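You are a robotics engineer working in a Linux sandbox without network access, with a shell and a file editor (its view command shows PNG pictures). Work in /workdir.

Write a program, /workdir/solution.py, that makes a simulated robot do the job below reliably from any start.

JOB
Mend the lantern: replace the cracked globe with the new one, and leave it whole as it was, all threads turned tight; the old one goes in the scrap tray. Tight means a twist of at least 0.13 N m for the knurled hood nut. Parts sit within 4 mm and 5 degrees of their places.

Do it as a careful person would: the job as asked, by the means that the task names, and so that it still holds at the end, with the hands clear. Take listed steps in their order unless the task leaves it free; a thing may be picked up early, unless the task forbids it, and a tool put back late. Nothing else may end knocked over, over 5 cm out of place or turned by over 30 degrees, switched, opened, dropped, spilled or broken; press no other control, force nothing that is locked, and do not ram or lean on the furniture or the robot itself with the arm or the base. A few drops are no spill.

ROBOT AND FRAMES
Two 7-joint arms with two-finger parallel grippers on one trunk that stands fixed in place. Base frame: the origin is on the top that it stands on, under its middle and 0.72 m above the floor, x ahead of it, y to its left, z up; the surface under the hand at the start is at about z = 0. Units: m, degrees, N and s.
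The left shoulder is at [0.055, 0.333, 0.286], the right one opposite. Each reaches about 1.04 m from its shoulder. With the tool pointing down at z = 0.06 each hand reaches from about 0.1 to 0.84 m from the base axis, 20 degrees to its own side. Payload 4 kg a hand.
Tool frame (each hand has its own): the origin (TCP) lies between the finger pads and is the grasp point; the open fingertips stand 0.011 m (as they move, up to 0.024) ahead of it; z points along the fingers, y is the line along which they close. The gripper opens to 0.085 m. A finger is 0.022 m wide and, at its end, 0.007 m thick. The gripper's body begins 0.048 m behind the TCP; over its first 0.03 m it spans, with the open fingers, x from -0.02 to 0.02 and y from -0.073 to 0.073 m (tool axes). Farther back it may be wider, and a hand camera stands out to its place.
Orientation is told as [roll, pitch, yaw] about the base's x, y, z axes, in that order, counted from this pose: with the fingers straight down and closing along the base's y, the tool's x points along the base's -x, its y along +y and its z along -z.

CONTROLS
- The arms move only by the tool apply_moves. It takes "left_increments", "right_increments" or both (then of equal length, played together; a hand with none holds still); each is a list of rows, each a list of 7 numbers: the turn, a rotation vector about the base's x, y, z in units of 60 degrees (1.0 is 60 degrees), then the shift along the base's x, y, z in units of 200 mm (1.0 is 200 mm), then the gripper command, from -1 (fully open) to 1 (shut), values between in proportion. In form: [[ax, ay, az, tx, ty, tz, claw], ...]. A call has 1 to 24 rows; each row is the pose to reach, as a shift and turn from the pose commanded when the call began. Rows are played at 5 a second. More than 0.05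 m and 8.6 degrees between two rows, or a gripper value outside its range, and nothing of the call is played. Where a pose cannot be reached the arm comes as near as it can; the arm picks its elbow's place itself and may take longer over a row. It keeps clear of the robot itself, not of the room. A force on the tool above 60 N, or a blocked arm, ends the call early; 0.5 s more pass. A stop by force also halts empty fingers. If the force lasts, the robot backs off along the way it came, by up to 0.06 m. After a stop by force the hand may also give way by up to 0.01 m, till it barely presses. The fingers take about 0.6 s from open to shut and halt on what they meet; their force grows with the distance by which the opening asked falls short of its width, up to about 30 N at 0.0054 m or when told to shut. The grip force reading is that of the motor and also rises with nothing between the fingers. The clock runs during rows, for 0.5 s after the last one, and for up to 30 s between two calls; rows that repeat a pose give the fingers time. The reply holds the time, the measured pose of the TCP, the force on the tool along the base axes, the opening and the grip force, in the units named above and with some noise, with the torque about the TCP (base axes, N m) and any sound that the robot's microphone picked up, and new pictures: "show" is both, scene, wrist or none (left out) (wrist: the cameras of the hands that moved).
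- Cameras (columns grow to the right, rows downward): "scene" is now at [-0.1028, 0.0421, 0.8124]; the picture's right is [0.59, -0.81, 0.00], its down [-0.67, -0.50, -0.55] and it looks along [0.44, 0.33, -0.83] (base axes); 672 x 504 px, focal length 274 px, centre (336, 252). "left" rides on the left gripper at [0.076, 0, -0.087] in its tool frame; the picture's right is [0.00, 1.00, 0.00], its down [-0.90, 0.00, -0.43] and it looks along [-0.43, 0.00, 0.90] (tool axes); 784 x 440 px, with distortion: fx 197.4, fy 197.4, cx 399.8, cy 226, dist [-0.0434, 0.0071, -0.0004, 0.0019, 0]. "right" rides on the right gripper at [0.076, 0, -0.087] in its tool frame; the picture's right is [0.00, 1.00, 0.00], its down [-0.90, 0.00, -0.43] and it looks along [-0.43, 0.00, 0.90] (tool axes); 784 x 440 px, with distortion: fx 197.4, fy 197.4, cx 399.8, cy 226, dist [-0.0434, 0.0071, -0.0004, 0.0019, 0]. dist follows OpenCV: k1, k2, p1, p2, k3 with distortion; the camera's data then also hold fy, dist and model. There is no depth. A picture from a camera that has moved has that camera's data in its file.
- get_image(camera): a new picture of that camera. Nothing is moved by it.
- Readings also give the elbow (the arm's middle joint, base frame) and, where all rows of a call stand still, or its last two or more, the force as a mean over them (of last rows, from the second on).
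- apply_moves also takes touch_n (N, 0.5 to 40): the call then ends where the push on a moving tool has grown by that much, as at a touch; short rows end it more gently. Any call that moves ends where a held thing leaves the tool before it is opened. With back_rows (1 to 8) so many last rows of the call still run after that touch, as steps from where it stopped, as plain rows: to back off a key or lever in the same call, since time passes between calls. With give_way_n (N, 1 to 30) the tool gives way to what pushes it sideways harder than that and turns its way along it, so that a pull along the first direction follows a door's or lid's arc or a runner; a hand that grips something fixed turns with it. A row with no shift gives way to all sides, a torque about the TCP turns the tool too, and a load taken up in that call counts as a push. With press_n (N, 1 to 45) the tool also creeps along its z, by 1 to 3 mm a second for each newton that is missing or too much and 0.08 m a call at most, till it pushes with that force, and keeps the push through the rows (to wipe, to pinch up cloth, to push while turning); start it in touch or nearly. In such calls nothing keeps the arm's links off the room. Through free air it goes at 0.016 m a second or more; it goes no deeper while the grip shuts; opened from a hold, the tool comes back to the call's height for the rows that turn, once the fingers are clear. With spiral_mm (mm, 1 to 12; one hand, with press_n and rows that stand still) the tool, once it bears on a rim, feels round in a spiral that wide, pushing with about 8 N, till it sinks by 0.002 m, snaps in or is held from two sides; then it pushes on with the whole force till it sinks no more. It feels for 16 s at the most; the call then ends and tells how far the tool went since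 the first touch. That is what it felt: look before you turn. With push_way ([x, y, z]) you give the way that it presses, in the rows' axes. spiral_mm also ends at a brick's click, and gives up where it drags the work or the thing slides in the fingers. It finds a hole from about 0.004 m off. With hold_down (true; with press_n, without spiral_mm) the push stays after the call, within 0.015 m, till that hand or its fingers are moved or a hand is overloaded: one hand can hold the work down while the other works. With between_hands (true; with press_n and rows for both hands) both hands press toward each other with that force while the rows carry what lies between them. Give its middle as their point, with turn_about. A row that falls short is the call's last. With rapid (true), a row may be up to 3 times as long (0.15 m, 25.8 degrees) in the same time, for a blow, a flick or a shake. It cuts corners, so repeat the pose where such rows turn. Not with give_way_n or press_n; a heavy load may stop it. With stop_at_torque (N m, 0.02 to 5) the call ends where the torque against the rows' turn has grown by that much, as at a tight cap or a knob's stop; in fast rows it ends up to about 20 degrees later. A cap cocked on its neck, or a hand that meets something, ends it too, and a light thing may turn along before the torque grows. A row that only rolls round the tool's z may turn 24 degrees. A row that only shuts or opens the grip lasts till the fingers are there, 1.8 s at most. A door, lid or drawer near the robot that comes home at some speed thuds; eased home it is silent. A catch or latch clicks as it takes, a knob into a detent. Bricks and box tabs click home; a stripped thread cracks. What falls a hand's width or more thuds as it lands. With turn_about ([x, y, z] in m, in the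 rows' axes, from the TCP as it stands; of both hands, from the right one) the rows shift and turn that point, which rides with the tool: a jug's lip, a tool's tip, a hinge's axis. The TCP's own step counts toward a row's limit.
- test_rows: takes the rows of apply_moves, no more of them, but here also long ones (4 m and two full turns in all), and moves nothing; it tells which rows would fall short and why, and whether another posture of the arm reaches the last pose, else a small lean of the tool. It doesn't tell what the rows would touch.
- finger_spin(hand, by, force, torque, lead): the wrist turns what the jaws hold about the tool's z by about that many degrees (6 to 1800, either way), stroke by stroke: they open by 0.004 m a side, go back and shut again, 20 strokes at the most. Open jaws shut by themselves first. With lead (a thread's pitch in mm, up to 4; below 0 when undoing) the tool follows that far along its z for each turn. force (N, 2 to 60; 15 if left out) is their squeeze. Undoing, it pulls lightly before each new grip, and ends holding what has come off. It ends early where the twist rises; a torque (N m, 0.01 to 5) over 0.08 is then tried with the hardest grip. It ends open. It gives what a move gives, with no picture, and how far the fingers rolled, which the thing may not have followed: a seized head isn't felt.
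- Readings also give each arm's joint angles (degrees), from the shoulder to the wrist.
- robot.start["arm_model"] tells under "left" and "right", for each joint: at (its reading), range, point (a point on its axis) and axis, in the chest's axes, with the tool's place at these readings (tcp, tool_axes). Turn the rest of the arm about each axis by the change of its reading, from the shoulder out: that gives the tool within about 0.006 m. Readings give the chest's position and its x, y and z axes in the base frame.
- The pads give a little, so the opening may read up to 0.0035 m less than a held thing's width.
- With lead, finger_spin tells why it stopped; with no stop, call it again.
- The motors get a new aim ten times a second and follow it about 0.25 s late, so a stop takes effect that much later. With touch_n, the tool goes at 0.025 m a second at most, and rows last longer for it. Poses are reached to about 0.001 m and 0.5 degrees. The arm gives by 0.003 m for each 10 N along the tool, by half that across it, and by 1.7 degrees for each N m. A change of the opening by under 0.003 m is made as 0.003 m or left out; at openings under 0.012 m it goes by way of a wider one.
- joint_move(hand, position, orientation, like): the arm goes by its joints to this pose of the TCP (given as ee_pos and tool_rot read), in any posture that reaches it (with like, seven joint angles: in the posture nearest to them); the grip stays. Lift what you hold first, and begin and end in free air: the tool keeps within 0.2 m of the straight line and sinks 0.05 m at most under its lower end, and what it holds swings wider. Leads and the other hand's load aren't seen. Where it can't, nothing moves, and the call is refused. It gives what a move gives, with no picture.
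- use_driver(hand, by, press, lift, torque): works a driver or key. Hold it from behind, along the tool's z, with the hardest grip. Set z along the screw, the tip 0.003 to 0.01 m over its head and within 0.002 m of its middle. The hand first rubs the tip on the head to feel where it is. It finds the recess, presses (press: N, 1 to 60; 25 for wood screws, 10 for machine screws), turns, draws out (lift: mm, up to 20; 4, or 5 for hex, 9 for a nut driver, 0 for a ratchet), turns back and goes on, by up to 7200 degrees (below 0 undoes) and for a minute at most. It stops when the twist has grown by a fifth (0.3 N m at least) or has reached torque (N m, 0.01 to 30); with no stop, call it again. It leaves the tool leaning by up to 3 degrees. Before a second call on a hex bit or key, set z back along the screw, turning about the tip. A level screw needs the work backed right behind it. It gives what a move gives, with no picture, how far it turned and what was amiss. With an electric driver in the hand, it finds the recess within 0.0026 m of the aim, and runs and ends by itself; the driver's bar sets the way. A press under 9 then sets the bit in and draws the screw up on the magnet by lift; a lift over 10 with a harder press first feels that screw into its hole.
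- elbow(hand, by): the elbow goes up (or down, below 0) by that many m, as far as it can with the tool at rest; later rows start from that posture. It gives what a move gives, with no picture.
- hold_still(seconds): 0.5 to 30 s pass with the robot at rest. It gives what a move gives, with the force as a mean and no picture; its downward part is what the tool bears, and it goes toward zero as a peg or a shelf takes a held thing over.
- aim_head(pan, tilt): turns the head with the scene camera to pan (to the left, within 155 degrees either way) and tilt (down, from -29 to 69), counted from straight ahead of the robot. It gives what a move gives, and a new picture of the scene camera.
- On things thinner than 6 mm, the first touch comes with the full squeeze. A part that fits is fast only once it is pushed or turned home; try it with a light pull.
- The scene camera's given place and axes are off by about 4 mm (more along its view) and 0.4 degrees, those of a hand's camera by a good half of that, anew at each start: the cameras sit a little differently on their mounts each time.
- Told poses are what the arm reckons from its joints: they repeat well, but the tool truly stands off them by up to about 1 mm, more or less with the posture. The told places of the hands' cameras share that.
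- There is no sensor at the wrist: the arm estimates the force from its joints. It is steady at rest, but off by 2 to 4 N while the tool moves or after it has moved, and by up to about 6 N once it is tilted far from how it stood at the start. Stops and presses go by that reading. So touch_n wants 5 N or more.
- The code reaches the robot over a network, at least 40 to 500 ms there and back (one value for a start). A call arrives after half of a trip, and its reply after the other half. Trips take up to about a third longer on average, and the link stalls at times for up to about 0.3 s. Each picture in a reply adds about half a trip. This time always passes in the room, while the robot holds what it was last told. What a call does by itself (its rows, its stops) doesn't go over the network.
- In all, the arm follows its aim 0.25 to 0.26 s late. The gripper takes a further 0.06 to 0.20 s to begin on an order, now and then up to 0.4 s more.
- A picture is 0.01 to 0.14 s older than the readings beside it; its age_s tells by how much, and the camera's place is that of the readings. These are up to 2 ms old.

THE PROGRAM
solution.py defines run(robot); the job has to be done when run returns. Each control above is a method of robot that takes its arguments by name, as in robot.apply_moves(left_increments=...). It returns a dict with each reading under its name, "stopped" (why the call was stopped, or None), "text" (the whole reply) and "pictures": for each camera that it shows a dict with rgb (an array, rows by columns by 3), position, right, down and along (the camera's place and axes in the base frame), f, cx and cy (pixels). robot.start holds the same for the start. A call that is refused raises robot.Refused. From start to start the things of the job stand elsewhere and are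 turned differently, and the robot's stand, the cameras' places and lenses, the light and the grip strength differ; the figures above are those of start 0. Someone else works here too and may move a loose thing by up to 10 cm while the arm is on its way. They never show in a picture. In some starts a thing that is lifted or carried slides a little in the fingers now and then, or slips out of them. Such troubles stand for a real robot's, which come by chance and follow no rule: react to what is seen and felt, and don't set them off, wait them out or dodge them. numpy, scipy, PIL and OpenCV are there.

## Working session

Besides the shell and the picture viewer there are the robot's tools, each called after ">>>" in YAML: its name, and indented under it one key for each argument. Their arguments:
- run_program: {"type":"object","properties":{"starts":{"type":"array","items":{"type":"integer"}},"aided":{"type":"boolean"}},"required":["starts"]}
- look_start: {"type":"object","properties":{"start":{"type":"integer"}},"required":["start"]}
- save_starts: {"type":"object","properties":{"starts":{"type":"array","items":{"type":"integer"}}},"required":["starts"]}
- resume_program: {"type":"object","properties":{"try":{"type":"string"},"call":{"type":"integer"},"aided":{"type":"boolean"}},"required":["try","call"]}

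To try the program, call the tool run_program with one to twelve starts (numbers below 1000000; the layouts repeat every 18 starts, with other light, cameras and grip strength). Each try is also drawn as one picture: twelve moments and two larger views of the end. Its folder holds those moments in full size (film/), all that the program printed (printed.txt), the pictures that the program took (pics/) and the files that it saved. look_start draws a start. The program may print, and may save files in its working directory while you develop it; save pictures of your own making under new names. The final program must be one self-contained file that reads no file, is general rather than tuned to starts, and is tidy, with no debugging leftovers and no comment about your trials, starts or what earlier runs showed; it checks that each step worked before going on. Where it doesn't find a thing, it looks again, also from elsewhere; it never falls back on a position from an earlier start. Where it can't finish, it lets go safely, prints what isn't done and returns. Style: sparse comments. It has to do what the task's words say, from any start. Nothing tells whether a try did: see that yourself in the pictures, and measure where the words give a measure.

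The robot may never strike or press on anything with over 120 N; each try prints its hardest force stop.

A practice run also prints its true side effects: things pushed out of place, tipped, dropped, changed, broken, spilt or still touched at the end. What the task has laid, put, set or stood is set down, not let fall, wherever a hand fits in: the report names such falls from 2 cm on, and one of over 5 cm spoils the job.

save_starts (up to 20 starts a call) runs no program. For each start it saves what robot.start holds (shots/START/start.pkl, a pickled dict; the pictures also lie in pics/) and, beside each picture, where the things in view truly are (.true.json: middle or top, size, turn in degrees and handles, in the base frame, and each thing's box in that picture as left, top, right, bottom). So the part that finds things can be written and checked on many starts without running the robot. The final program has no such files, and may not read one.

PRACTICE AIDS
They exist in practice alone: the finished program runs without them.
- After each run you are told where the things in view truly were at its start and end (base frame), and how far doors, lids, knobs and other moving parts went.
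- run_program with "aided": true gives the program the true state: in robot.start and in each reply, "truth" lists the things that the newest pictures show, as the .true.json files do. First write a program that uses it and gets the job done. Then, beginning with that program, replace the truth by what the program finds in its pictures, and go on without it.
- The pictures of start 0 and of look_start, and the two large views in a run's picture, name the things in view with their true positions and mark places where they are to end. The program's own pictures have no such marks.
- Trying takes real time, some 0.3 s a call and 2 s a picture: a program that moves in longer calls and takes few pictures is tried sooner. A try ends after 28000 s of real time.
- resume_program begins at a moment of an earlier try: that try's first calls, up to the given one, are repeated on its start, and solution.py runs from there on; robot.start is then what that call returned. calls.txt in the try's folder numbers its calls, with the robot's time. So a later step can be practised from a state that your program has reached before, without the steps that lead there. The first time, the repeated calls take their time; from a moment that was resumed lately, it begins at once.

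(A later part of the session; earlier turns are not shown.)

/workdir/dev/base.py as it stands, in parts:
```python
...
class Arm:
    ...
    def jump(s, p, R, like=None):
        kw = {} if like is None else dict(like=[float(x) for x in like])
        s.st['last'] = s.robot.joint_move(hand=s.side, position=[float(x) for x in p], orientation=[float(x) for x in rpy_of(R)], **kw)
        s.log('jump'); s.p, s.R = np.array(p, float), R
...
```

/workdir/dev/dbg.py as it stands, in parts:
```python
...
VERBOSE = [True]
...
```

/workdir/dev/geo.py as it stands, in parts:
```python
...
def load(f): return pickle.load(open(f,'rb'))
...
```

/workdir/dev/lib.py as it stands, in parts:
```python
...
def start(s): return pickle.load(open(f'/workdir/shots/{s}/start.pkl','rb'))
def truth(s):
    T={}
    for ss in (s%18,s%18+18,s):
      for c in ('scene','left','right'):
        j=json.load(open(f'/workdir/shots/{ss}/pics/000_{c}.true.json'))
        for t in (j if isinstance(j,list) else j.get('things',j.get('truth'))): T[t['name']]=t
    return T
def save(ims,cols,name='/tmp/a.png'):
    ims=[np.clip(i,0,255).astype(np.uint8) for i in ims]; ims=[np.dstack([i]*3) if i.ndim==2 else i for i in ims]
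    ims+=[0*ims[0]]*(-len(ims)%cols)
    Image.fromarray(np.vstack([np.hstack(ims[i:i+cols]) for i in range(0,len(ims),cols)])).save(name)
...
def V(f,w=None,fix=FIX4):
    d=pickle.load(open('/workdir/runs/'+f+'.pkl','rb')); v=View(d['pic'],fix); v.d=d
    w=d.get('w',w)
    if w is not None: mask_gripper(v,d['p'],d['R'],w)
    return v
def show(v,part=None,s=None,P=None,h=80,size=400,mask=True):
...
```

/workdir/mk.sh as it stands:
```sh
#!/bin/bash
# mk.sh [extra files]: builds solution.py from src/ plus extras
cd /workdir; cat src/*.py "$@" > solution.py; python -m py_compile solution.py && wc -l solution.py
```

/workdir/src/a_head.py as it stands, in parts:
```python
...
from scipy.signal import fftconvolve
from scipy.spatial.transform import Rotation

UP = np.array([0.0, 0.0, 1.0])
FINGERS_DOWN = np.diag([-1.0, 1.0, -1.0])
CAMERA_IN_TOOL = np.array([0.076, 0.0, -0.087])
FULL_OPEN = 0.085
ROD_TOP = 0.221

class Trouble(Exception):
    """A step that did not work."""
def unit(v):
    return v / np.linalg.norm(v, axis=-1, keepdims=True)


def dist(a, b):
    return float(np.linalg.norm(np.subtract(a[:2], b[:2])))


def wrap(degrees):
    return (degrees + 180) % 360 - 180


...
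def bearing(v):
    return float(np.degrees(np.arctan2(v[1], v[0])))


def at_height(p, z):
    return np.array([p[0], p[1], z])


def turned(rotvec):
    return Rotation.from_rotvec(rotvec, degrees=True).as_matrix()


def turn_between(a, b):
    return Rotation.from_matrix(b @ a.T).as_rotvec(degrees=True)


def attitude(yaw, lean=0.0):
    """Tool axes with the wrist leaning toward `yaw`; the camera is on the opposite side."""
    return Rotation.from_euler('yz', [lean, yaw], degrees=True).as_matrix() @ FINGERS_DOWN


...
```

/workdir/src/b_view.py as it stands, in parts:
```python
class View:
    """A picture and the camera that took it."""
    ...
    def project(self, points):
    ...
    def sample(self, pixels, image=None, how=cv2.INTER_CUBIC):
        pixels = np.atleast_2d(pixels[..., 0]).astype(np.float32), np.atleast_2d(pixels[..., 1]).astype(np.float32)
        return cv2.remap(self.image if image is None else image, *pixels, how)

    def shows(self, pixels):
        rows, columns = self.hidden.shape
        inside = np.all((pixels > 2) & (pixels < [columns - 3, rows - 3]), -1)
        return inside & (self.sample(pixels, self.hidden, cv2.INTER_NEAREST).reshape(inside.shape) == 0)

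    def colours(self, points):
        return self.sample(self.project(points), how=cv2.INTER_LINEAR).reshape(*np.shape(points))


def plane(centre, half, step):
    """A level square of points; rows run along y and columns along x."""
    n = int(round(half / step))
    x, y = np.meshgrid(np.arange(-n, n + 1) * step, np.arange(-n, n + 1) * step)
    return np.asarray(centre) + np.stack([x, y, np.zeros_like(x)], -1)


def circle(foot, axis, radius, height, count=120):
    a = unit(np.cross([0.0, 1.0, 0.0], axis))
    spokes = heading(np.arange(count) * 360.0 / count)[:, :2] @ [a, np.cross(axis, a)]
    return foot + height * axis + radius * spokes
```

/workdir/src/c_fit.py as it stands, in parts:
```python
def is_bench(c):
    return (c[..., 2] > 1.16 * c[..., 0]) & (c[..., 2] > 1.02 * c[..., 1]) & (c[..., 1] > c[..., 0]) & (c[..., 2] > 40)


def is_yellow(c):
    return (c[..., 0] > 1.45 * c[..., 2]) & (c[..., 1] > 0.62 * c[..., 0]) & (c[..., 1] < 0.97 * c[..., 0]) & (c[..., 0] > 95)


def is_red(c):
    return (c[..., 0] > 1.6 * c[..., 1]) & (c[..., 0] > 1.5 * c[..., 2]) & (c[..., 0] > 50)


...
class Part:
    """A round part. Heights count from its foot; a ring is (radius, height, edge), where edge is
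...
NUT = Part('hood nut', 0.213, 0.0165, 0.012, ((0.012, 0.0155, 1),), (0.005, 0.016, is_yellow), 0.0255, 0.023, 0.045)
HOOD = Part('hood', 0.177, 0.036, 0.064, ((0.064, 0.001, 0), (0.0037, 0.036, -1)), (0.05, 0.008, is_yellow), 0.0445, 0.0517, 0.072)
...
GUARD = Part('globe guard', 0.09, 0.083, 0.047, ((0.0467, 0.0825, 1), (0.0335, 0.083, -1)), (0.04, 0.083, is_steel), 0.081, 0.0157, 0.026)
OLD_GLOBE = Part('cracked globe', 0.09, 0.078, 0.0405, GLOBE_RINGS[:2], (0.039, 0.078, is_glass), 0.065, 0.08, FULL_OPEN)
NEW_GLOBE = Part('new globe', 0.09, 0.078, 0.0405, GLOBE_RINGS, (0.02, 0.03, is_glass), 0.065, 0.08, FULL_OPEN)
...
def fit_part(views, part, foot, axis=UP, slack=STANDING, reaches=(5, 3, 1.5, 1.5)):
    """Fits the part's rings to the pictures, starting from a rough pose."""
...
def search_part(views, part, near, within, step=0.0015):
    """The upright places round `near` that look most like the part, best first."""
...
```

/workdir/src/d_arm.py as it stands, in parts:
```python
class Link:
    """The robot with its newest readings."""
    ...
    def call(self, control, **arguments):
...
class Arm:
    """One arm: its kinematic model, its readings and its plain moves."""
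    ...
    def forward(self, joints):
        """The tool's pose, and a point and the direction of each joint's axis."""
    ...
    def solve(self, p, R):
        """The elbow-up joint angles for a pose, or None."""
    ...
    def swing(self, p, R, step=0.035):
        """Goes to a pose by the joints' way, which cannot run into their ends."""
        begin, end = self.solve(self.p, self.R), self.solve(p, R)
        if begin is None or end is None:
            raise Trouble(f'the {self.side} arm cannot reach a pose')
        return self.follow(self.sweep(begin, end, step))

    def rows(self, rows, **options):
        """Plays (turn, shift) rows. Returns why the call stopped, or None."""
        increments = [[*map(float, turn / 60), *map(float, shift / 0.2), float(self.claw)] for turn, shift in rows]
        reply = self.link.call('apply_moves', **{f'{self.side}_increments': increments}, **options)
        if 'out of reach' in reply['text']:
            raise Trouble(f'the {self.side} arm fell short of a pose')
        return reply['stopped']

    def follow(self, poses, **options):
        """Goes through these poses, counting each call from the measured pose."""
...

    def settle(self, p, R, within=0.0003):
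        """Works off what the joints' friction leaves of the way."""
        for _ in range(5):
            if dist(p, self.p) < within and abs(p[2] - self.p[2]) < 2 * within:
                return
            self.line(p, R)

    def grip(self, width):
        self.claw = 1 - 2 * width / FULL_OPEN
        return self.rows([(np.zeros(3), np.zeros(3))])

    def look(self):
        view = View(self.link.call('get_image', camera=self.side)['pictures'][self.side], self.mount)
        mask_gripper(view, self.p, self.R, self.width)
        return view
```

```bash
cd /workdir; tail -1 runs/016_start4/calls.txt
cat > dev/e12.py <<'E'
def run(robot):
    link = Link(robot); link.call('hold_still', seconds=0.5)
    L = Arm(link, 'left'); L.mount = np.array([-.00038,-.00075,-.0077,.08,.17,.04]); L.claw = 1
    Z = np.zeros(3); VERBOSE[0] = False
    L.grip(.04); L.swing(at_height(L.p, .239), attitude(160)); L.grip(0)
    def step(d):
        L.rows([(np.array([0, 0, d * k / 3]), Z) for k in (1, 2, 3, 3, 3)]); rd = dict(link.readings)
        T = {t['name']: t for t in robot.get_image(camera='left')['truth']}
        print(d, 'yaw', rd['left_tool_rot'][2], 'Tz', rd['left_torque'][2], 'nut', T['knurled hood nut']['yaw'], 'lan', T['storm lantern']['yaw'])
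    for d in [2] * 8 + [5] * 8 + [-5] * 5 + [-3] * 20 + [-5] * 6: step(d)
    L.grip(.04)
E
./mk.sh dev/dbg.py dev/e12.py
```

```text
340 860.4 s get_image
487 solution.py
```

>>> resume_program:
  try: "016_start4"
  call: 340
  aided: true

```text
start 4: the program ran to its end; ended at 998 s after 99 calls; force stops 0; side effects: none; picture: runs/017_start4/film.png
truly, at the start (base frame, m): globe middle [0.581, 0.36, 0.039], turned 144.0 degrees; globe guard middle [0.382, 0.212, 0.132], turned 45.0 degrees; lantern hood middle [0.382, 0.212, 0.195], turned 45.0 degrees; knurled hood nut middle [0.382, 0.212, 0.221], turned 45.0 degrees; cracked globe middle [0.382, 0.212, 0.129], turned 45.0 degrees; scrap top [0.184, -0.014, 0.004], turned 45.0 degrees; storm lantern middle [0.38, 0.21, 0.11], turned 45.0 degrees; lantern leaflet middle [0.407, 0.552, 0.133], turned 39.0 degrees; scrap tray middle [0.184, -0.014, 0.015], turned 45.0 degrees
truly, at the end (base frame, m): globe middle [0.383, 0.213, 0.129], turned -172.0 degrees; globe guard middle [0.382, 0.214, 0.131], turned 44.0 degrees; lantern hood middle [0.383, 0.214, 0.195], turned 45.0 degrees; knurled hood nut middle [0.382, 0.213, 0.221], turned 17.0 degrees; cracked globe middle [0.185, -0.014, 0.043], turned 20.0 degrees; scrap top [0.184, -0.014, 0.004], turned 45.0 degrees; storm lantern middle [0.38, 0.211, 0.11], turned 45.0 degrees; lantern leaflet middle [0.407, 0.552, 0.133], turned 39.0 degrees; scrap tray middle [0.184, -0.014, 0.015], turned 45.0 degrees
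#1 [862] hold_ l p=[382.0,212.8,241.0] r=[0.0,0.2,-133.2] F=[0.2,-2.2,1.7] Tz=-0.07 w=34.4 q=[0,10,-24,109,5,61,-72]
2 yaw 161.8 Tz -0.08 nut 24.0 lan 45.0
2 yaw 164.0 Tz -0.19 nut 24.0 lan 45.0
2 yaw 166.2 Tz -0.12 nut 24.0 lan 45.0
2 yaw 168.2 Tz 0.04 nut 24.0 lan 45.0
2 yaw 170.1 Tz -0.02 nut 24.0 lan 45.0
2 yaw 172.0 Tz -0.04 nut 24.0 lan 45.0
2 yaw 174.2 Tz 0.04 nut 24.0 lan 45.0
2 yaw 176.4 Tz 0.17 nut 23.0 lan 45.0
5 yaw -179.2 Tz -0.1 nut 23.0 lan 45.0
5 yaw -174.3 Tz -0.34 nut 27.0 lan 45.0
5 yaw -169.3 Tz -0.13 nut 32.0 lan 45.0
5 yaw -164.3 Tz -0.19 nut 37.0 lan 45.0
5 yaw -159.0 Tz -0.14 nut 42.0 lan 45.0
5 yaw -154.0 Tz -0.14 nut 47.0 lan 45.0
5 yaw -148.9 Tz 0.08 nut 52.0 lan 45.0
5 yaw -143.9 Tz 0.01 nut 57.0 lan 45.0
-5 yaw -148.7 Tz 0.16 nut 53.0 lan 45.0
-5 yaw -153.7 Tz 0.08 nut 48.0 lan 45.0
-5 yaw -158.6 Tz 0.02 nut 43.0 lan 45.0
-5 yaw -163.6 Tz 0.12 nut 39.0 lan 45.0
-5 yaw -168.5 Tz 0.18 nut 34.0 lan 45.0
-3 yaw -171.6 Tz 0.25 nut 32.0 lan 45.0
-3 yaw -174.4 Tz 0.25 nut 29.0 lan 45.0
-3 yaw -177.3 Tz 0.05 nut 27.0 lan 45.0
-3 yaw 179.8 Tz 0.33 nut 24.0 lan 45.0
-3 yaw 176.8 Tz 0.26 nut 22.0 lan 45.0
-3 yaw 174.0 Tz 0.46 nut 20.0 lan 45.0
-3 yaw 170.8 Tz 0.36 nut 19.0 lan 45.0
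-3 yaw 167.8 Tz 0.42 nut 18.0 lan 45.0
-3 yaw 164.9 Tz 0.18 nut 18.0 lan 45.0
-3 yaw 161.9 Tz 0.29 nut 18.0 lan 45.0
-3 yaw 158.4 Tz 0.2 nut 18.0 lan 45.0
-3 yaw 155.4 Tz 0.24 nut 18.0 lan 45.0
-3 yaw 152.2 Tz 0.12 nut 18.0 lan 45.0
-3 yaw 149.1 Tz 0.12 nut 18.0 lan 45.0
-3 yaw 146.4 Tz -0.06 nut 18.0 lan 45.0
-3 yaw 143.2 Tz 0.03 nut 18.0 lan 45.0
-3 yaw 140.0 Tz 0.03 nut 18.0 lan 45.0
-3 yaw 137.1 Tz -0.09 nut 18.0 lan 45.0
-3 yaw 134.1 Tz -0.15 nut 18.0 lan 45.0
-3 yaw 131.3 Tz 0.02 nut 18.0 lan 45.0
-5 yaw 127.0 Tz 0.45 nut 18.0 lan 45.0
-5 yaw 121.8 Tz 0.37 nut 17.0 lan 45.0
-5 yaw 116.7 Tz 0.25 nut 17.0 lan 45.0
-5 yaw 111.6 Tz 0.2 nut 17.0 lan 45.0
-5 yaw 106.4 Tz 0.17 nut 17.0 lan 45.0
-5 yaw 101.3 Tz 0.05 nut 17.0 lan 45.0
```

```bash
cd /workdir; ls runs/016_start4/film | head -20; python - <<'E'
exec(open('dev/lib.py').read())
fs=sorted(glob.glob('runs/016_start4/film/*'))
a=[np.array(Image.open(f).convert('RGB').resize((800,600))) for f in (fs[3],fs[-1])]
m=pickle.load(open('runs/006_start4/mast.pkl','rb'))['pic']['rgb']; b=[cv2.resize(m,(800,450)),cv2.resize(start(5)['pictures']['right']['rgb'],(800,450))]
save([np.vstack([a[0],b[0]]),np.vstack([a[1],b[1]])],2)
E
```

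```text
00_682s.png
01_682s.png
02_757s.png
03_757s.png
04_757s.png
05_757s.png
06_840s.png
07_840s.png
08_840s.png
09_840s.png
10_861s.png
11_861s.png
```

View /tmp/a.png

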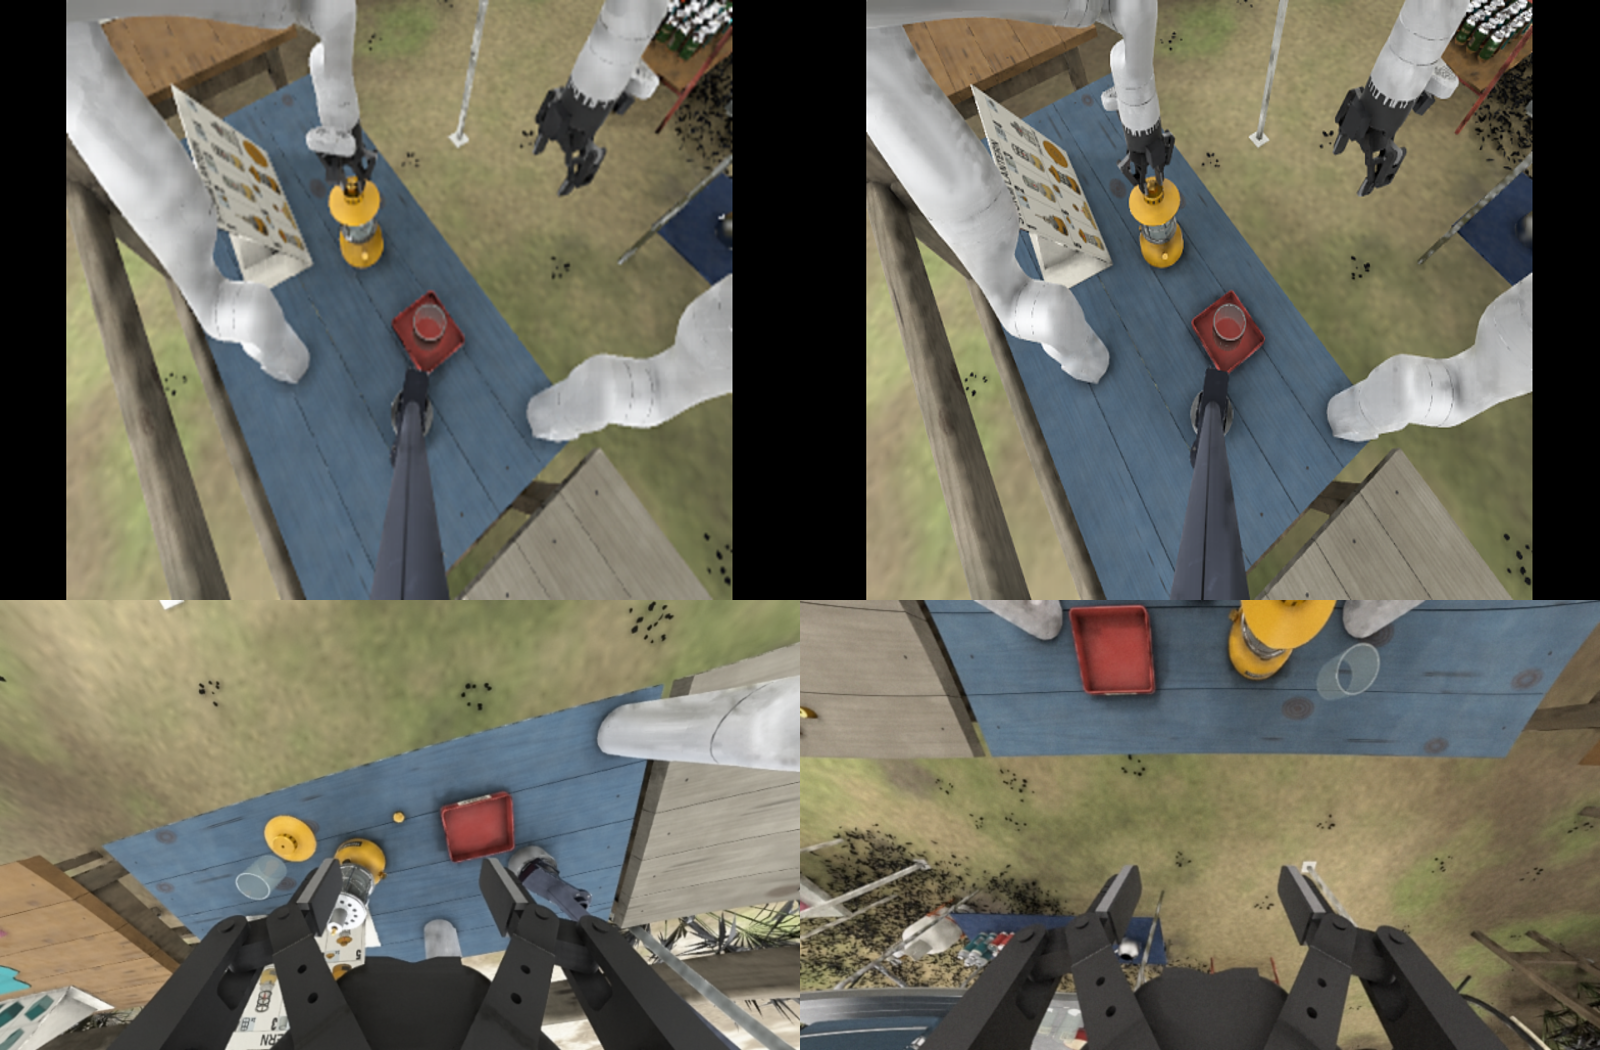

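```bash
cd /workdir && python - <<'E'
s=open('src/d_arm.py').read()
a=s.index("    def settle(self"); b=s.index("    def grip(self")
s=s[:a]+'''    def jump(self, p, R):
        """Goes to a pose in the elbow-up posture from any posture."""
        joints = self.solve(p, R)
        if joints is None:
            raise Trouble(f'the {self.side} arm cannot reach a pose')
        angles = Rotation.from_matrix(R @ FINGERS_DOWN).as_euler('xyz', degrees=True)
        self.link.call('joint_move', hand=self.side, position=p.tolist(), orientation=angles.tolist(), like=joints.tolist())

    def rise(self, by, step=0.02, **options):
        """Goes straight up, or down if `by` is below zero."""
        count = int(np.ceil(abs(by) / step))
        for first in range(0, count, 24):
            shifts = np.arange(1, min(24, count - first) + 1) * by / count
            stopped = self.rows([(np.zeros(3), shift * UP) for shift in shifts], **options)
            if stopped:
                return stopped
        return None

    def roll(self, by, sink=0.0, **options):
        count = int(np.ceil(abs(by) / 11.5))
        return self.rows([(s * by * UP, -s * sink * UP) for s in np.arange(1, count + 1) / count], **options)

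    def settle(self, p, R, within=0.0004):
        """Lines up exactly. Friction swallows small steps, so each correction comes in afresh from one side."""
        outward = unit(at_height(p, 0) - self.base)
        back = 0.003 * (np.cross(UP, outward) + outward) + 0.006 * UP
        for _ in range(4):
            if dist(p, self.p) < within and abs(p[2] - self.p[2]) < 0.0015 and np.linalg.norm(turn_between(self.R, R)) < 0.6:
                return
            askew = np.linalg.norm(turn_between(self.R, R)) > 0.35
            self.follow([(p + s * back, R if askew else self.R) for s in (1, 1, 0.6, 0.25, 0, 0)])

'''+s[b:]
s=s.replace("""    def look(self):""","""    def spin(self, by, **options):
        reply = self.link.call('finger_spin', hand=self.side, by=by, force=25, lead=float(np.sign(by)), **options)
        self.claw = 1 - 2 * self.width / FULL_OPEN
        return abs(reply['fingers rolled']), reply['stopped'] or ''

    def look(self):""")
open('src/d_arm.py','w').write(s)
E
cat > src/e_bench.py <<'E'
def find_lantern(views):
    """Likely places of the lantern, from its round yellow hood, best first."""
    step, (radius, height, _) = 0.005, HOOD.rings[0]
    points = plane([0.1, 0, height + 0.006], 0.9, step)
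    r = np.linalg.norm(plane(np.zeros(3), 0.1, step), axis=-1)
    disc, border = (mask / mask.sum() for mask in (r < radius - 0.008, (r > radius + 0.012) & (r < 0.1)))
    score = sum(fftconvolve(is_yellow(view.colours(points)), disc - border, 'same').clip(0) ** 2 for view in views)
    peaks = np.argwhere((score == ndimage.maximum_filter(score, 15)) & (score > 0.4))
    return [at_height(points[peak], 0) for peak in sorted(map(tuple, peaks), key=lambda peak: -score[peak])[:3]]


def find_tray(views, near, within):
    """The middle of the red tray, from the view that shows its rim best."""
    step, best = 0.003, (0.025, None)
    points = plane(at_height(near, 0.027), within + 0.11, step)
    for view in views:
        red = cv2.morphologyEx(is_red(view.colours(points)).astype(np.uint8), cv2.MORPH_CLOSE, np.ones((5, 5)))
        for contour in cv2.findContours(red, cv2.RETR_EXTERNAL, cv2.CHAIN_APPROX_SIMPLE)[0]:
            middle, sides, _ = cv2.minAreaRect(contour)
            middle = points[0, 0] + np.r_[middle, 0] * step
            miss = np.abs(np.sort(sides) * step - [0.14, 0.15]).sum() + 0.01 * dist(middle, view.eye) / view.eye[2]
            if miss < best[0] and cv2.contourArea(contour) > 0.7 * sides[0] * sides[1]:
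                best = miss, at_height(middle, TRAY_FLOOR)
    return best[1]


def find_on_bench(views, part, near, within, step=0.002):
    """Where the part stands, if two of the views agree on it or one is sure."""
    best = (0.5, None)
    for sighting in search_part(views, part, near, within, step):
        supports = sorted(fit_part([view], part, sighting.foot, reaches=(1.5,)).support for view in views)
        if np.mean(supports[-2:]) > best[0]:
            best = np.mean(supports[-2:]), at_height(sighting.foot, near[2])
    return best[1]


class Bench:
    """What is free on the bench and what stands in the way."""
    STEP, TALLEST = 0.01, 0.28

    def __init__(self, arms):
        self.posts = {'mast': (np.zeros(3), 0.05, 0.9)}
        self.posts.update({arm.side: (arm.base, 0.05, 0.33) for arm in arms})
        self.clutter = self.ground = self.room = None

    def stand(self, name, foot, radius, height):
        self.posts[name] = (foot, radius, height)

    def survey(self, views, centre):
        """Carves out all the space through which some picture shows bare bench."""
        self.ground = plane(at_height(centre, 0), 0.7, self.STEP)
        bare = [ndimage.binary_erosion(ndimage.binary_closing(is_bench(view.image) & (view.hidden == 0), iterations=2),
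                                       iterations=2).astype(np.uint8) for view in views]

        def seen_through(points):
            return sum(view.sample(view.project(points), mask, cv2.INTER_NEAREST) * (view.eye[2] > points[..., 2] + 0.05)
                       for view, mask in zip(views, bare))

        free = ndimage.binary_opening(seen_through(self.ground) >= 2)
        labels, _ = ndimage.label(free)
        sizes = np.bincount(labels[free])
        if not len(sizes):
            raise Trouble('the bench was not found')
        free = labels == np.argmax(sizes)
        hull = np.zeros(free.shape, np.uint8)
        cv2.fillConvexPoly(hull, cv2.convexHull(np.argwhere(free)[:, ::-1].astype(np.int32)), 1)
        for foot, radius, _ in self.posts.values():
            free |= (np.linalg.norm(self.ground[..., :2] - foot[:2], axis=-1) < radius + 0.025) & (hull > 0)
        covered = ndimage.binary_opening((hull > 0) & ~free, iterations=2)
        solid, voxels = covered, []
        for z in np.arange(0.005, self.TALLEST, self.STEP):
            solid = solid & (seen_through(self.ground + z * UP) == 0)
            if z < 0.03:
                covered = solid
            voxels.append(self.ground[solid] + z * UP)
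        self.room = ndimage.distance_transform_edt((hull > 0) & ~covered) * self.STEP
        self.clutter = cKDTree(np.vstack(voxels + [-UP[None]]))

    def clearance(self, spheres, ignore=()):
        """The least gap between spheres, given as rows of x, y, z and radius, and anything known."""
        centres, radii = spheres[:, :3], spheres[:, 3]
        gap = np.inf if self.clutter is None else np.min(self.clutter.query(centres)[0] - radii) - 0.005
        for name, (foot, radius, height) in self.posts.items():
            if name not in ignore:
                beside = np.linalg.norm(centres[:, :2] - foot[:2], axis=1) - radius
                above = np.abs(centres[:, 2] - foot[2] - height / 2) - height / 2
                gap = min(gap, np.min(np.hypot(beside.clip(0), above.clip(0)) - radii))
        return gap

    def free_places(self, part, near):
        """Places where the part could stand, best first: roomy ones near `near`."""
        room = self.room - part.radius
        for name, (foot, radius, _) in self.posts.items():
            if name != part.name:
                room = np.minimum(room, np.linalg.norm(self.ground[..., :2] - foot[:2], axis=-1) - radius - part.radius)
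        merit = np.minimum(room, 0.06) - 0.12 * np.linalg.norm(self.ground[..., :2] - near[:2], axis=-1)
        places, merit = self.ground[::2, ::2][room[::2, ::2] > 0.02], merit[::2, ::2][room[::2, ::2] > 0.02]
        return list(places[np.argsort(-merit)])


def hand_spheres(width):
    y = width / 2
    pairs = [(0, y + 0.004, 0.008, 0.012), (0, y + 0.008, -0.015, 0.015), (0, y + 0.015, -0.04, 0.02),
             (0, 0.05, -0.07, 0.025), (0.058, 0.025, -0.17, 0.026)]
    singles = [(0, 0, -0.09, 0.04), (*CAMERA_IN_TOOL, 0.02)] + [(0, 0, z, 0.047) for z in np.arange(-0.13, -0.33, -0.04)]
    return np.array(pairs + [(x, -y, z, r) for x, y, z, r in pairs] + singles)


def arm_spheres(arm, joints, carried):
    """Spheres that cover the forearm and, given in tool axes, the hand and its load."""
    p, R, points, _ = arm.forward(joints)
    forearm = np.linspace(points[3], p - 0.31 * R[:, 2], 8)
    return np.vstack([np.c_[p + carried[:, :3] @ R.T, carried[:, 3]], np.c_[forearm, np.full(8, 0.048)]])


def strain(joints):
    """0 for an easy posture, more toward the joints' ends, infinite beyond what is safe."""
    if joints is None:
        return np.inf
    _, shoulder, _, elbow, twist, wrist, roll = np.abs(joints)
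    near_end = np.array([(shoulder - 80) / 30, (elbow - 134) / 9, (35 - elbow) / 20, (twist - 70) / 70,
                         (28 - wrist) / 20, (wrist - 103) / 11, (roll - 120) / 48]).clip(0)
    return np.inf if near_end.max() > 1 else float(np.sum(near_end ** 2) + roll / 600)


@dataclass(frozen=True)
class Stance:
    """How the hand takes a part; `side` is the side on which the guard's ring is pinched."""
    yaw: float
    lean: float
    side: int = 0

    @property
    def R(self):
        return attitude(self.yaw, self.lean)

    def grip_point(self, part, foot):
        beside = self.R @ [0, self.side * 0.0383, -0.0145] if self.side else 0
        return foot + part.grip_height * UP + beside


def rate_stance(arm, bench, part, foot, stance, ignore):
    p, R, carried = stance.grip_point(part, foot), stance.R, hand_spheres(part.opening)
    postures = [arm.solve(p + lift * UP, R) for lift in (0, 0.06, 0.16)]
    cost = max(map(strain, postures))
    if cost == np.inf:
        return cost
    gap = min(bench.clearance(arm_spheres(arm, joints, carried), ignore) for joints in postures)
    return np.inf if gap < 0.004 else cost + 3 * max(0, 1 - gap / 0.04) ** 2


def best_stance(arm, bench, part, foot, ignore, like=None):
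    """The cost and the stance for handling the part there. With `like`, only the yaw may differ."""
    if like:
        kinds = [(like.lean, like.side)]
    else:
        kinds = {GUARD: [(35, 1), (35, -1)], OLD_GLOBE: [(35, 0)], NEW_GLOBE: [(35, 0)]}.get(part, [(0, 0)])
    azimuth = bearing(foot - arm.base)
    stances = [Stance(wrap(azimuth + turn), lean, side) for lean, side in kinds for turn in range(0, 360, 10 if lean else 30)]
    return min(((rate_stance(arm, bench, part, foot, stance, ignore), stance) for stance in stances), key=lambda rated: rated[0])


E
sed -i 's/^from scipy.spatial.transform import Rotation/from scipy.spatial import cKDTree\nfrom scipy.spatial.transform import Rotation/; s/^ROD_TOP = 0.221/ROD_TOP = 0.221\nTRAY_FLOOR = 0.004/' src/a_head.py
cat > dev/t4.py <<'E'
exec(open('dev/lib.py').read())
import time
for s in range(36):
    st=start(s); T=truth(s); vs=[View(st['pictures'][c]) for c in ('scene','left','right')]
    t=time.time(); L=find_lantern(vs); c=np.array(T['lantern hood']['centre'])
    print(s,[round(dist(l,c)*1000) for l in L],end='; ')
print()
for s in range(18):
    st=start(s); T=truth(s); c=at_height(T['lantern hood']['centre'],0)
    class RB: start=st
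    link=Link(RB); arms=[Arm(link,k) for k in ('left','right')]; B=Bench(arms)
    yaw=T['lantern hood']['yaw']; tray=c+turned(yaw*UP)@[-.3,-.02,.004]; g=at_height(T['globe']['centre'],0)
    if 'lantern leaflet' in T:
        lf=T['lantern leaflet']; P=[[x,sg*.097*(1-z/.265),z] for x in np.arange(-.21,.211,.01) for z in np.arange(0,.266,.01) for sg in (-1,1)]
        B.clutter=cKDTree(np.array(P)@turned(lf['yaw']*UP).T+at_height(lf['centre'],0))
    B.stand('tank',c,.07,.09); B.stand('burner',c,.03,.165); B.stand('rod',c,.005,.221); B.stand('new globe',g,.0405,.078)
    for A in sorted(arms,key=lambda a:dist(a.base,c))[:1 if s!=5 else 2]:
        out=[]
        for part,foot,ig in ((NUT,c+.213*UP,('tank','burner','rod')),(GUARD,c+.09*UP,('tank','burner','rod')),(OLD_GLOBE,c+.09*UP,('tank','burner','rod')),(OLD_GLOBE,tray,()),(NEW_GLOBE,g,('new globe',))):
            cost,S=best_stance(A,B,part,foot,ig); q=A.solve(S.grip_point(part,foot),S.R)
            out.append(f'{cost:.1f} y{S.yaw:.0f} '+('' if q is None else f'{q[[3,5,6]].round().astype(int)}'))
        print(s,A.side[0],' | '.join(out))
E
python dev/t4.py
```

```text
0 [9, 155, 385]; 1 [750, 943, 739]; 2 [5, 617, 627]; 3 [596, 290, 409]; 4 [14, 131, 679]; 5 [7, 733, 727]; 6 [10, 397, 595]; 7 [14, 685, 339]; 8 [1145, 8, 741]; 9 [8, 1092, 1155]; 10 [947, 750, 780]; 11 [8, 547, 127]; 12 [4, 940, 741]; 13 [8, 663, 571]; 14 [9, 155, 120]; 15 [759, 740, 11]; 16 [753, 734, 750]; 17 [295, 598, 140]; 18 [5, 353]; 19 [10, 790, 277]; 20 [744, 11, 759]; 21 [6, 697, 418]; 22 [734, 12, 140]; 23 [15]; 24 [7, 388, 746]; 25 [10, 334, 409]; 26 [9, 1145]; 27 [8, 1145, 739]; 28 [951, 9, 617]; 29 [6, 130, 595]; 30 [16, 631, 517]; 31 [7, 141, 1019]; 32 [9, 577, 601]; 33 [7, 606, 759]; 34 [611, 4, 940]; 35 [404, 565, 600]; 
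0 l 0.0 y166 [129  61   0] | 0.5 y-124 [ 135   57 -144] | 0.8 y-104 [ 136   56 -155] | 0.4 y-75 [ 108   50 -141] | inf y-57 [ 125   52 -180]
1 l 0.0 y143 [114  60   0] | 0.2 y-167 [ 131   46 -128] | 0.4 y-157 [ 135   45 -139] | 0.5 y17 [111  49 143] | 0.4 y-111 [ 107   50 -140]
2 l 0.0 y143 [114  60   0] | 0.2 y-167 [ 131   46 -128] | 0.4 y-157 [ 135   45 -139] | 0.5 y17 [111  49 143] | 0.6 y80 [113  51 149]
3 l 0.0 y166 [129  61   0] | 0.5 y-124 [ 135   57 -144] | 0.8 y-104 [ 136   56 -155] | 0.4 y-75 [ 108   50 -141] | inf y-60 [ 122   54 -180]
4 l 0.0 y160 [110  61   0] | 0.2 y-160 [ 133   40 -122] | 0.3 y-140 [ 131   45 -136] | 0.6 y20 [114  51 150] | 0.2 y-117 [ 104   41 -128]
5 l 0.0 y106 [127  60   0] | 0.5 y36 [133  57 143] | 0.8 y16 [133  57 154] | 0.2 y39 [105  41 129] | inf y-16 [ 134   46 -180]
5 r 2.0 y-98 [90 67  0] | 0.2 y-68 [122  31 106] | 0.2 y-58 [124  32 119] | inf y62 [ 126   53 -180] | 0.2 y-21 [ 62  67 115]
6 l 0.0 y160 [110  61   0] | 0.2 y-160 [ 133   40 -122] | 0.3 y-140 [ 131   45 -136] | 0.6 y20 [114  51 150] | 0.5 y78 [ 99  60 145]
7 l 0.0 y-173 [130  61   0] | 0.5 y-103 [ 136   58 -145] | 0.9 y-83 [ 136   56 -156] | 0.3 y-78 [ 108   45 -136] | inf y-78 [ 118   58 -180]
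8 r 0.0 y-118 [112  60   0] | 0.2 y-68 [130  46 127] | 0.4 y-58 [133  45 138] | 0.6 y113 [ 116   47 -147] | 0.3 y-35 [101  47 132]
9 r 0.0 y-118 [112  60   0] | 0.2 y-68 [130  46 127] | 0.4 y-58 [133  45 138] | 0.6 y103 [ 110   52 -147] | 0.3 y-36 [ 99  48 130]
10 l 0.0 y143 [114  60   0] | 0.2 y-167 [ 131   46 -128] | 0.4 y-157 [ 135   45 -139] | 0.5 y17 [111  49 143] | 0.5 y-104 [ 113   47 -146]
11 l 0.0 y166 [129  61   0] | 0.5 y-124 [ 135   57 -144] | 0.8 y-104 [ 136   56 -156] | 0.4 y-75 [ 108   50 -141] | inf y-70 [ 121   55 -180]
12 l 0.0 y143 [114  60   0] | 0.2 y-167 [ 131   46 -128] | 0.4 y-157 [ 135   45 -139] | 0.5 y17 [111  49 143] | 0.4 y-101 [ 104   51 -139]
13 l 0.0 y160 [110  61   0] | 0.2 y-160 [ 133   40 -122] | 0.3 y-140 [ 131   45 -136] | 0.6 y20 [114  51 150] | 0.5 y101 [111  48 144]
14 l 0.0 y166 [129  61   0] | 0.5 y-124 [ 135   57 -144] | 0.8 y-104 [ 136   56 -155] | 0.4 y-75 [ 108   50 -141] | inf y-69 [ 125   52 -180]
15 l 0.0 y143 [114  60   0] | 0.2 y-167 [ 131   46 -128] | 0.4 y-157 [ 135   45 -139] | 0.5 y17 [111  49 143] | 0.4 y-126 [ 109   45 -137]
16 l 0.0 y143 [114  60   0] | 0.2 y-167 [ 131   46 -128] | 0.4 y-157 [ 135   45 -139] | 0.5 y17 [111  49 143] | 0.5 y71 [104  55 143]
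17 l 0.0 y166 [129  61   0] | 0.5 y-124 [ 135   57 -144] | 0.8 y-104 [ 136   56 -155] | 0.4 y-75 [ 108   50 -141] | inf y-100 [ 123   54 -180]
```

```bash
cd /workdir && python - <<'E'
exec(open('dev/lib.py').read())
H=[]
for s in range(36):
    st=start(s); T=truth(s); c=np.array(T['lantern hood']['centre'])
    for cam in ('scene','left','right'):
        v=View(st['pictures'][cam]); P=circle(at_height(c,0),UP,.042,.188)
        h=np.median(v.colours(P),0)
        if v.shows(v.project(P)).all() and h[0]>1.3*h[2]: H.append(h)
H=np.array(H); q=[0,3,50,97,100]
print(len(H),np.percentile(H[:,0],q),np.percentile(H[:,1]/H[:,0],q),np.percentile(H[:,2]/H[:,0],q))
for f,P,r,z in (('010_start4/nut0',[.355,.056,0],.005,.016),('010_start4/nut1',[.355,.056,0],.005,.016),('006_start4/cal0',[.3815,.2122,.213],.005,.016)):
    print(np.percentile(V(f).colours(circle(np.array(P),UP,r,z)),[10,50,90],axis=0).round().tolist())
E
python - <<'E'
exec(open('/workdir/dev/lib.py').read())
ims=[]
for n in (73,75,78,80):
    v=V(f'013_start4/{n:03d}'); ims.append(show(v,P=np.array([.355,.056,.01]),h=25,mask=False))
save(ims,4)
for z in (.0155,.013,.012,.011,.010):
    part=Part('n',0,0,0,((.012,z,1),),NUT.face,0,0,0)
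    print(z,[(fit_part([V(f'013_start4/{n:03d}')],part,np.array([.355,.056,0]),slack=np.array([.004,.004,1e-5,.05,.05,.5])).foot[:2]*1000).round(2).tolist() for n in (73,75,78,80)])
E
```

```text
97 [174.68 187.04 216.14 254.49 254.8 ] [0.72 0.74 0.78 0.85 0.86] [0.22 0.24 0.31 0.41 0.42]
[[180.0, 144.0, 68.0], [203.0, 165.0, 83.0], [219.0, 181.0, 93.0]]
[[113.0, 90.0, 40.0], [151.0, 122.0, 60.0], [218.0, 184.0, 102.0]]
[[154.0, 123.0, 56.0], [211.0, 174.0, 90.0], [229.0, 196.0, 106.0]]
0.0155 [[357.49, 55.22], [356.99, 57.85], [353.94, 53.81], [353.8, 52.48]]
0.013 [[356.16, 55.71], [355.89, 56.93], [354.41, 55.15], [354.61, 54.73]]
0.012 [[355.61, 55.89], [355.47, 56.55], [354.59, 55.67], [354.93, 55.61]]
0.011 [[355.08, 56.09], [355.03, 56.19], [354.79, 56.22], [355.29, 56.5]]
0.01 [[354.55, 56.29], [354.6, 55.83], [354.98, 56.74], [355.63, 57.38]]
```

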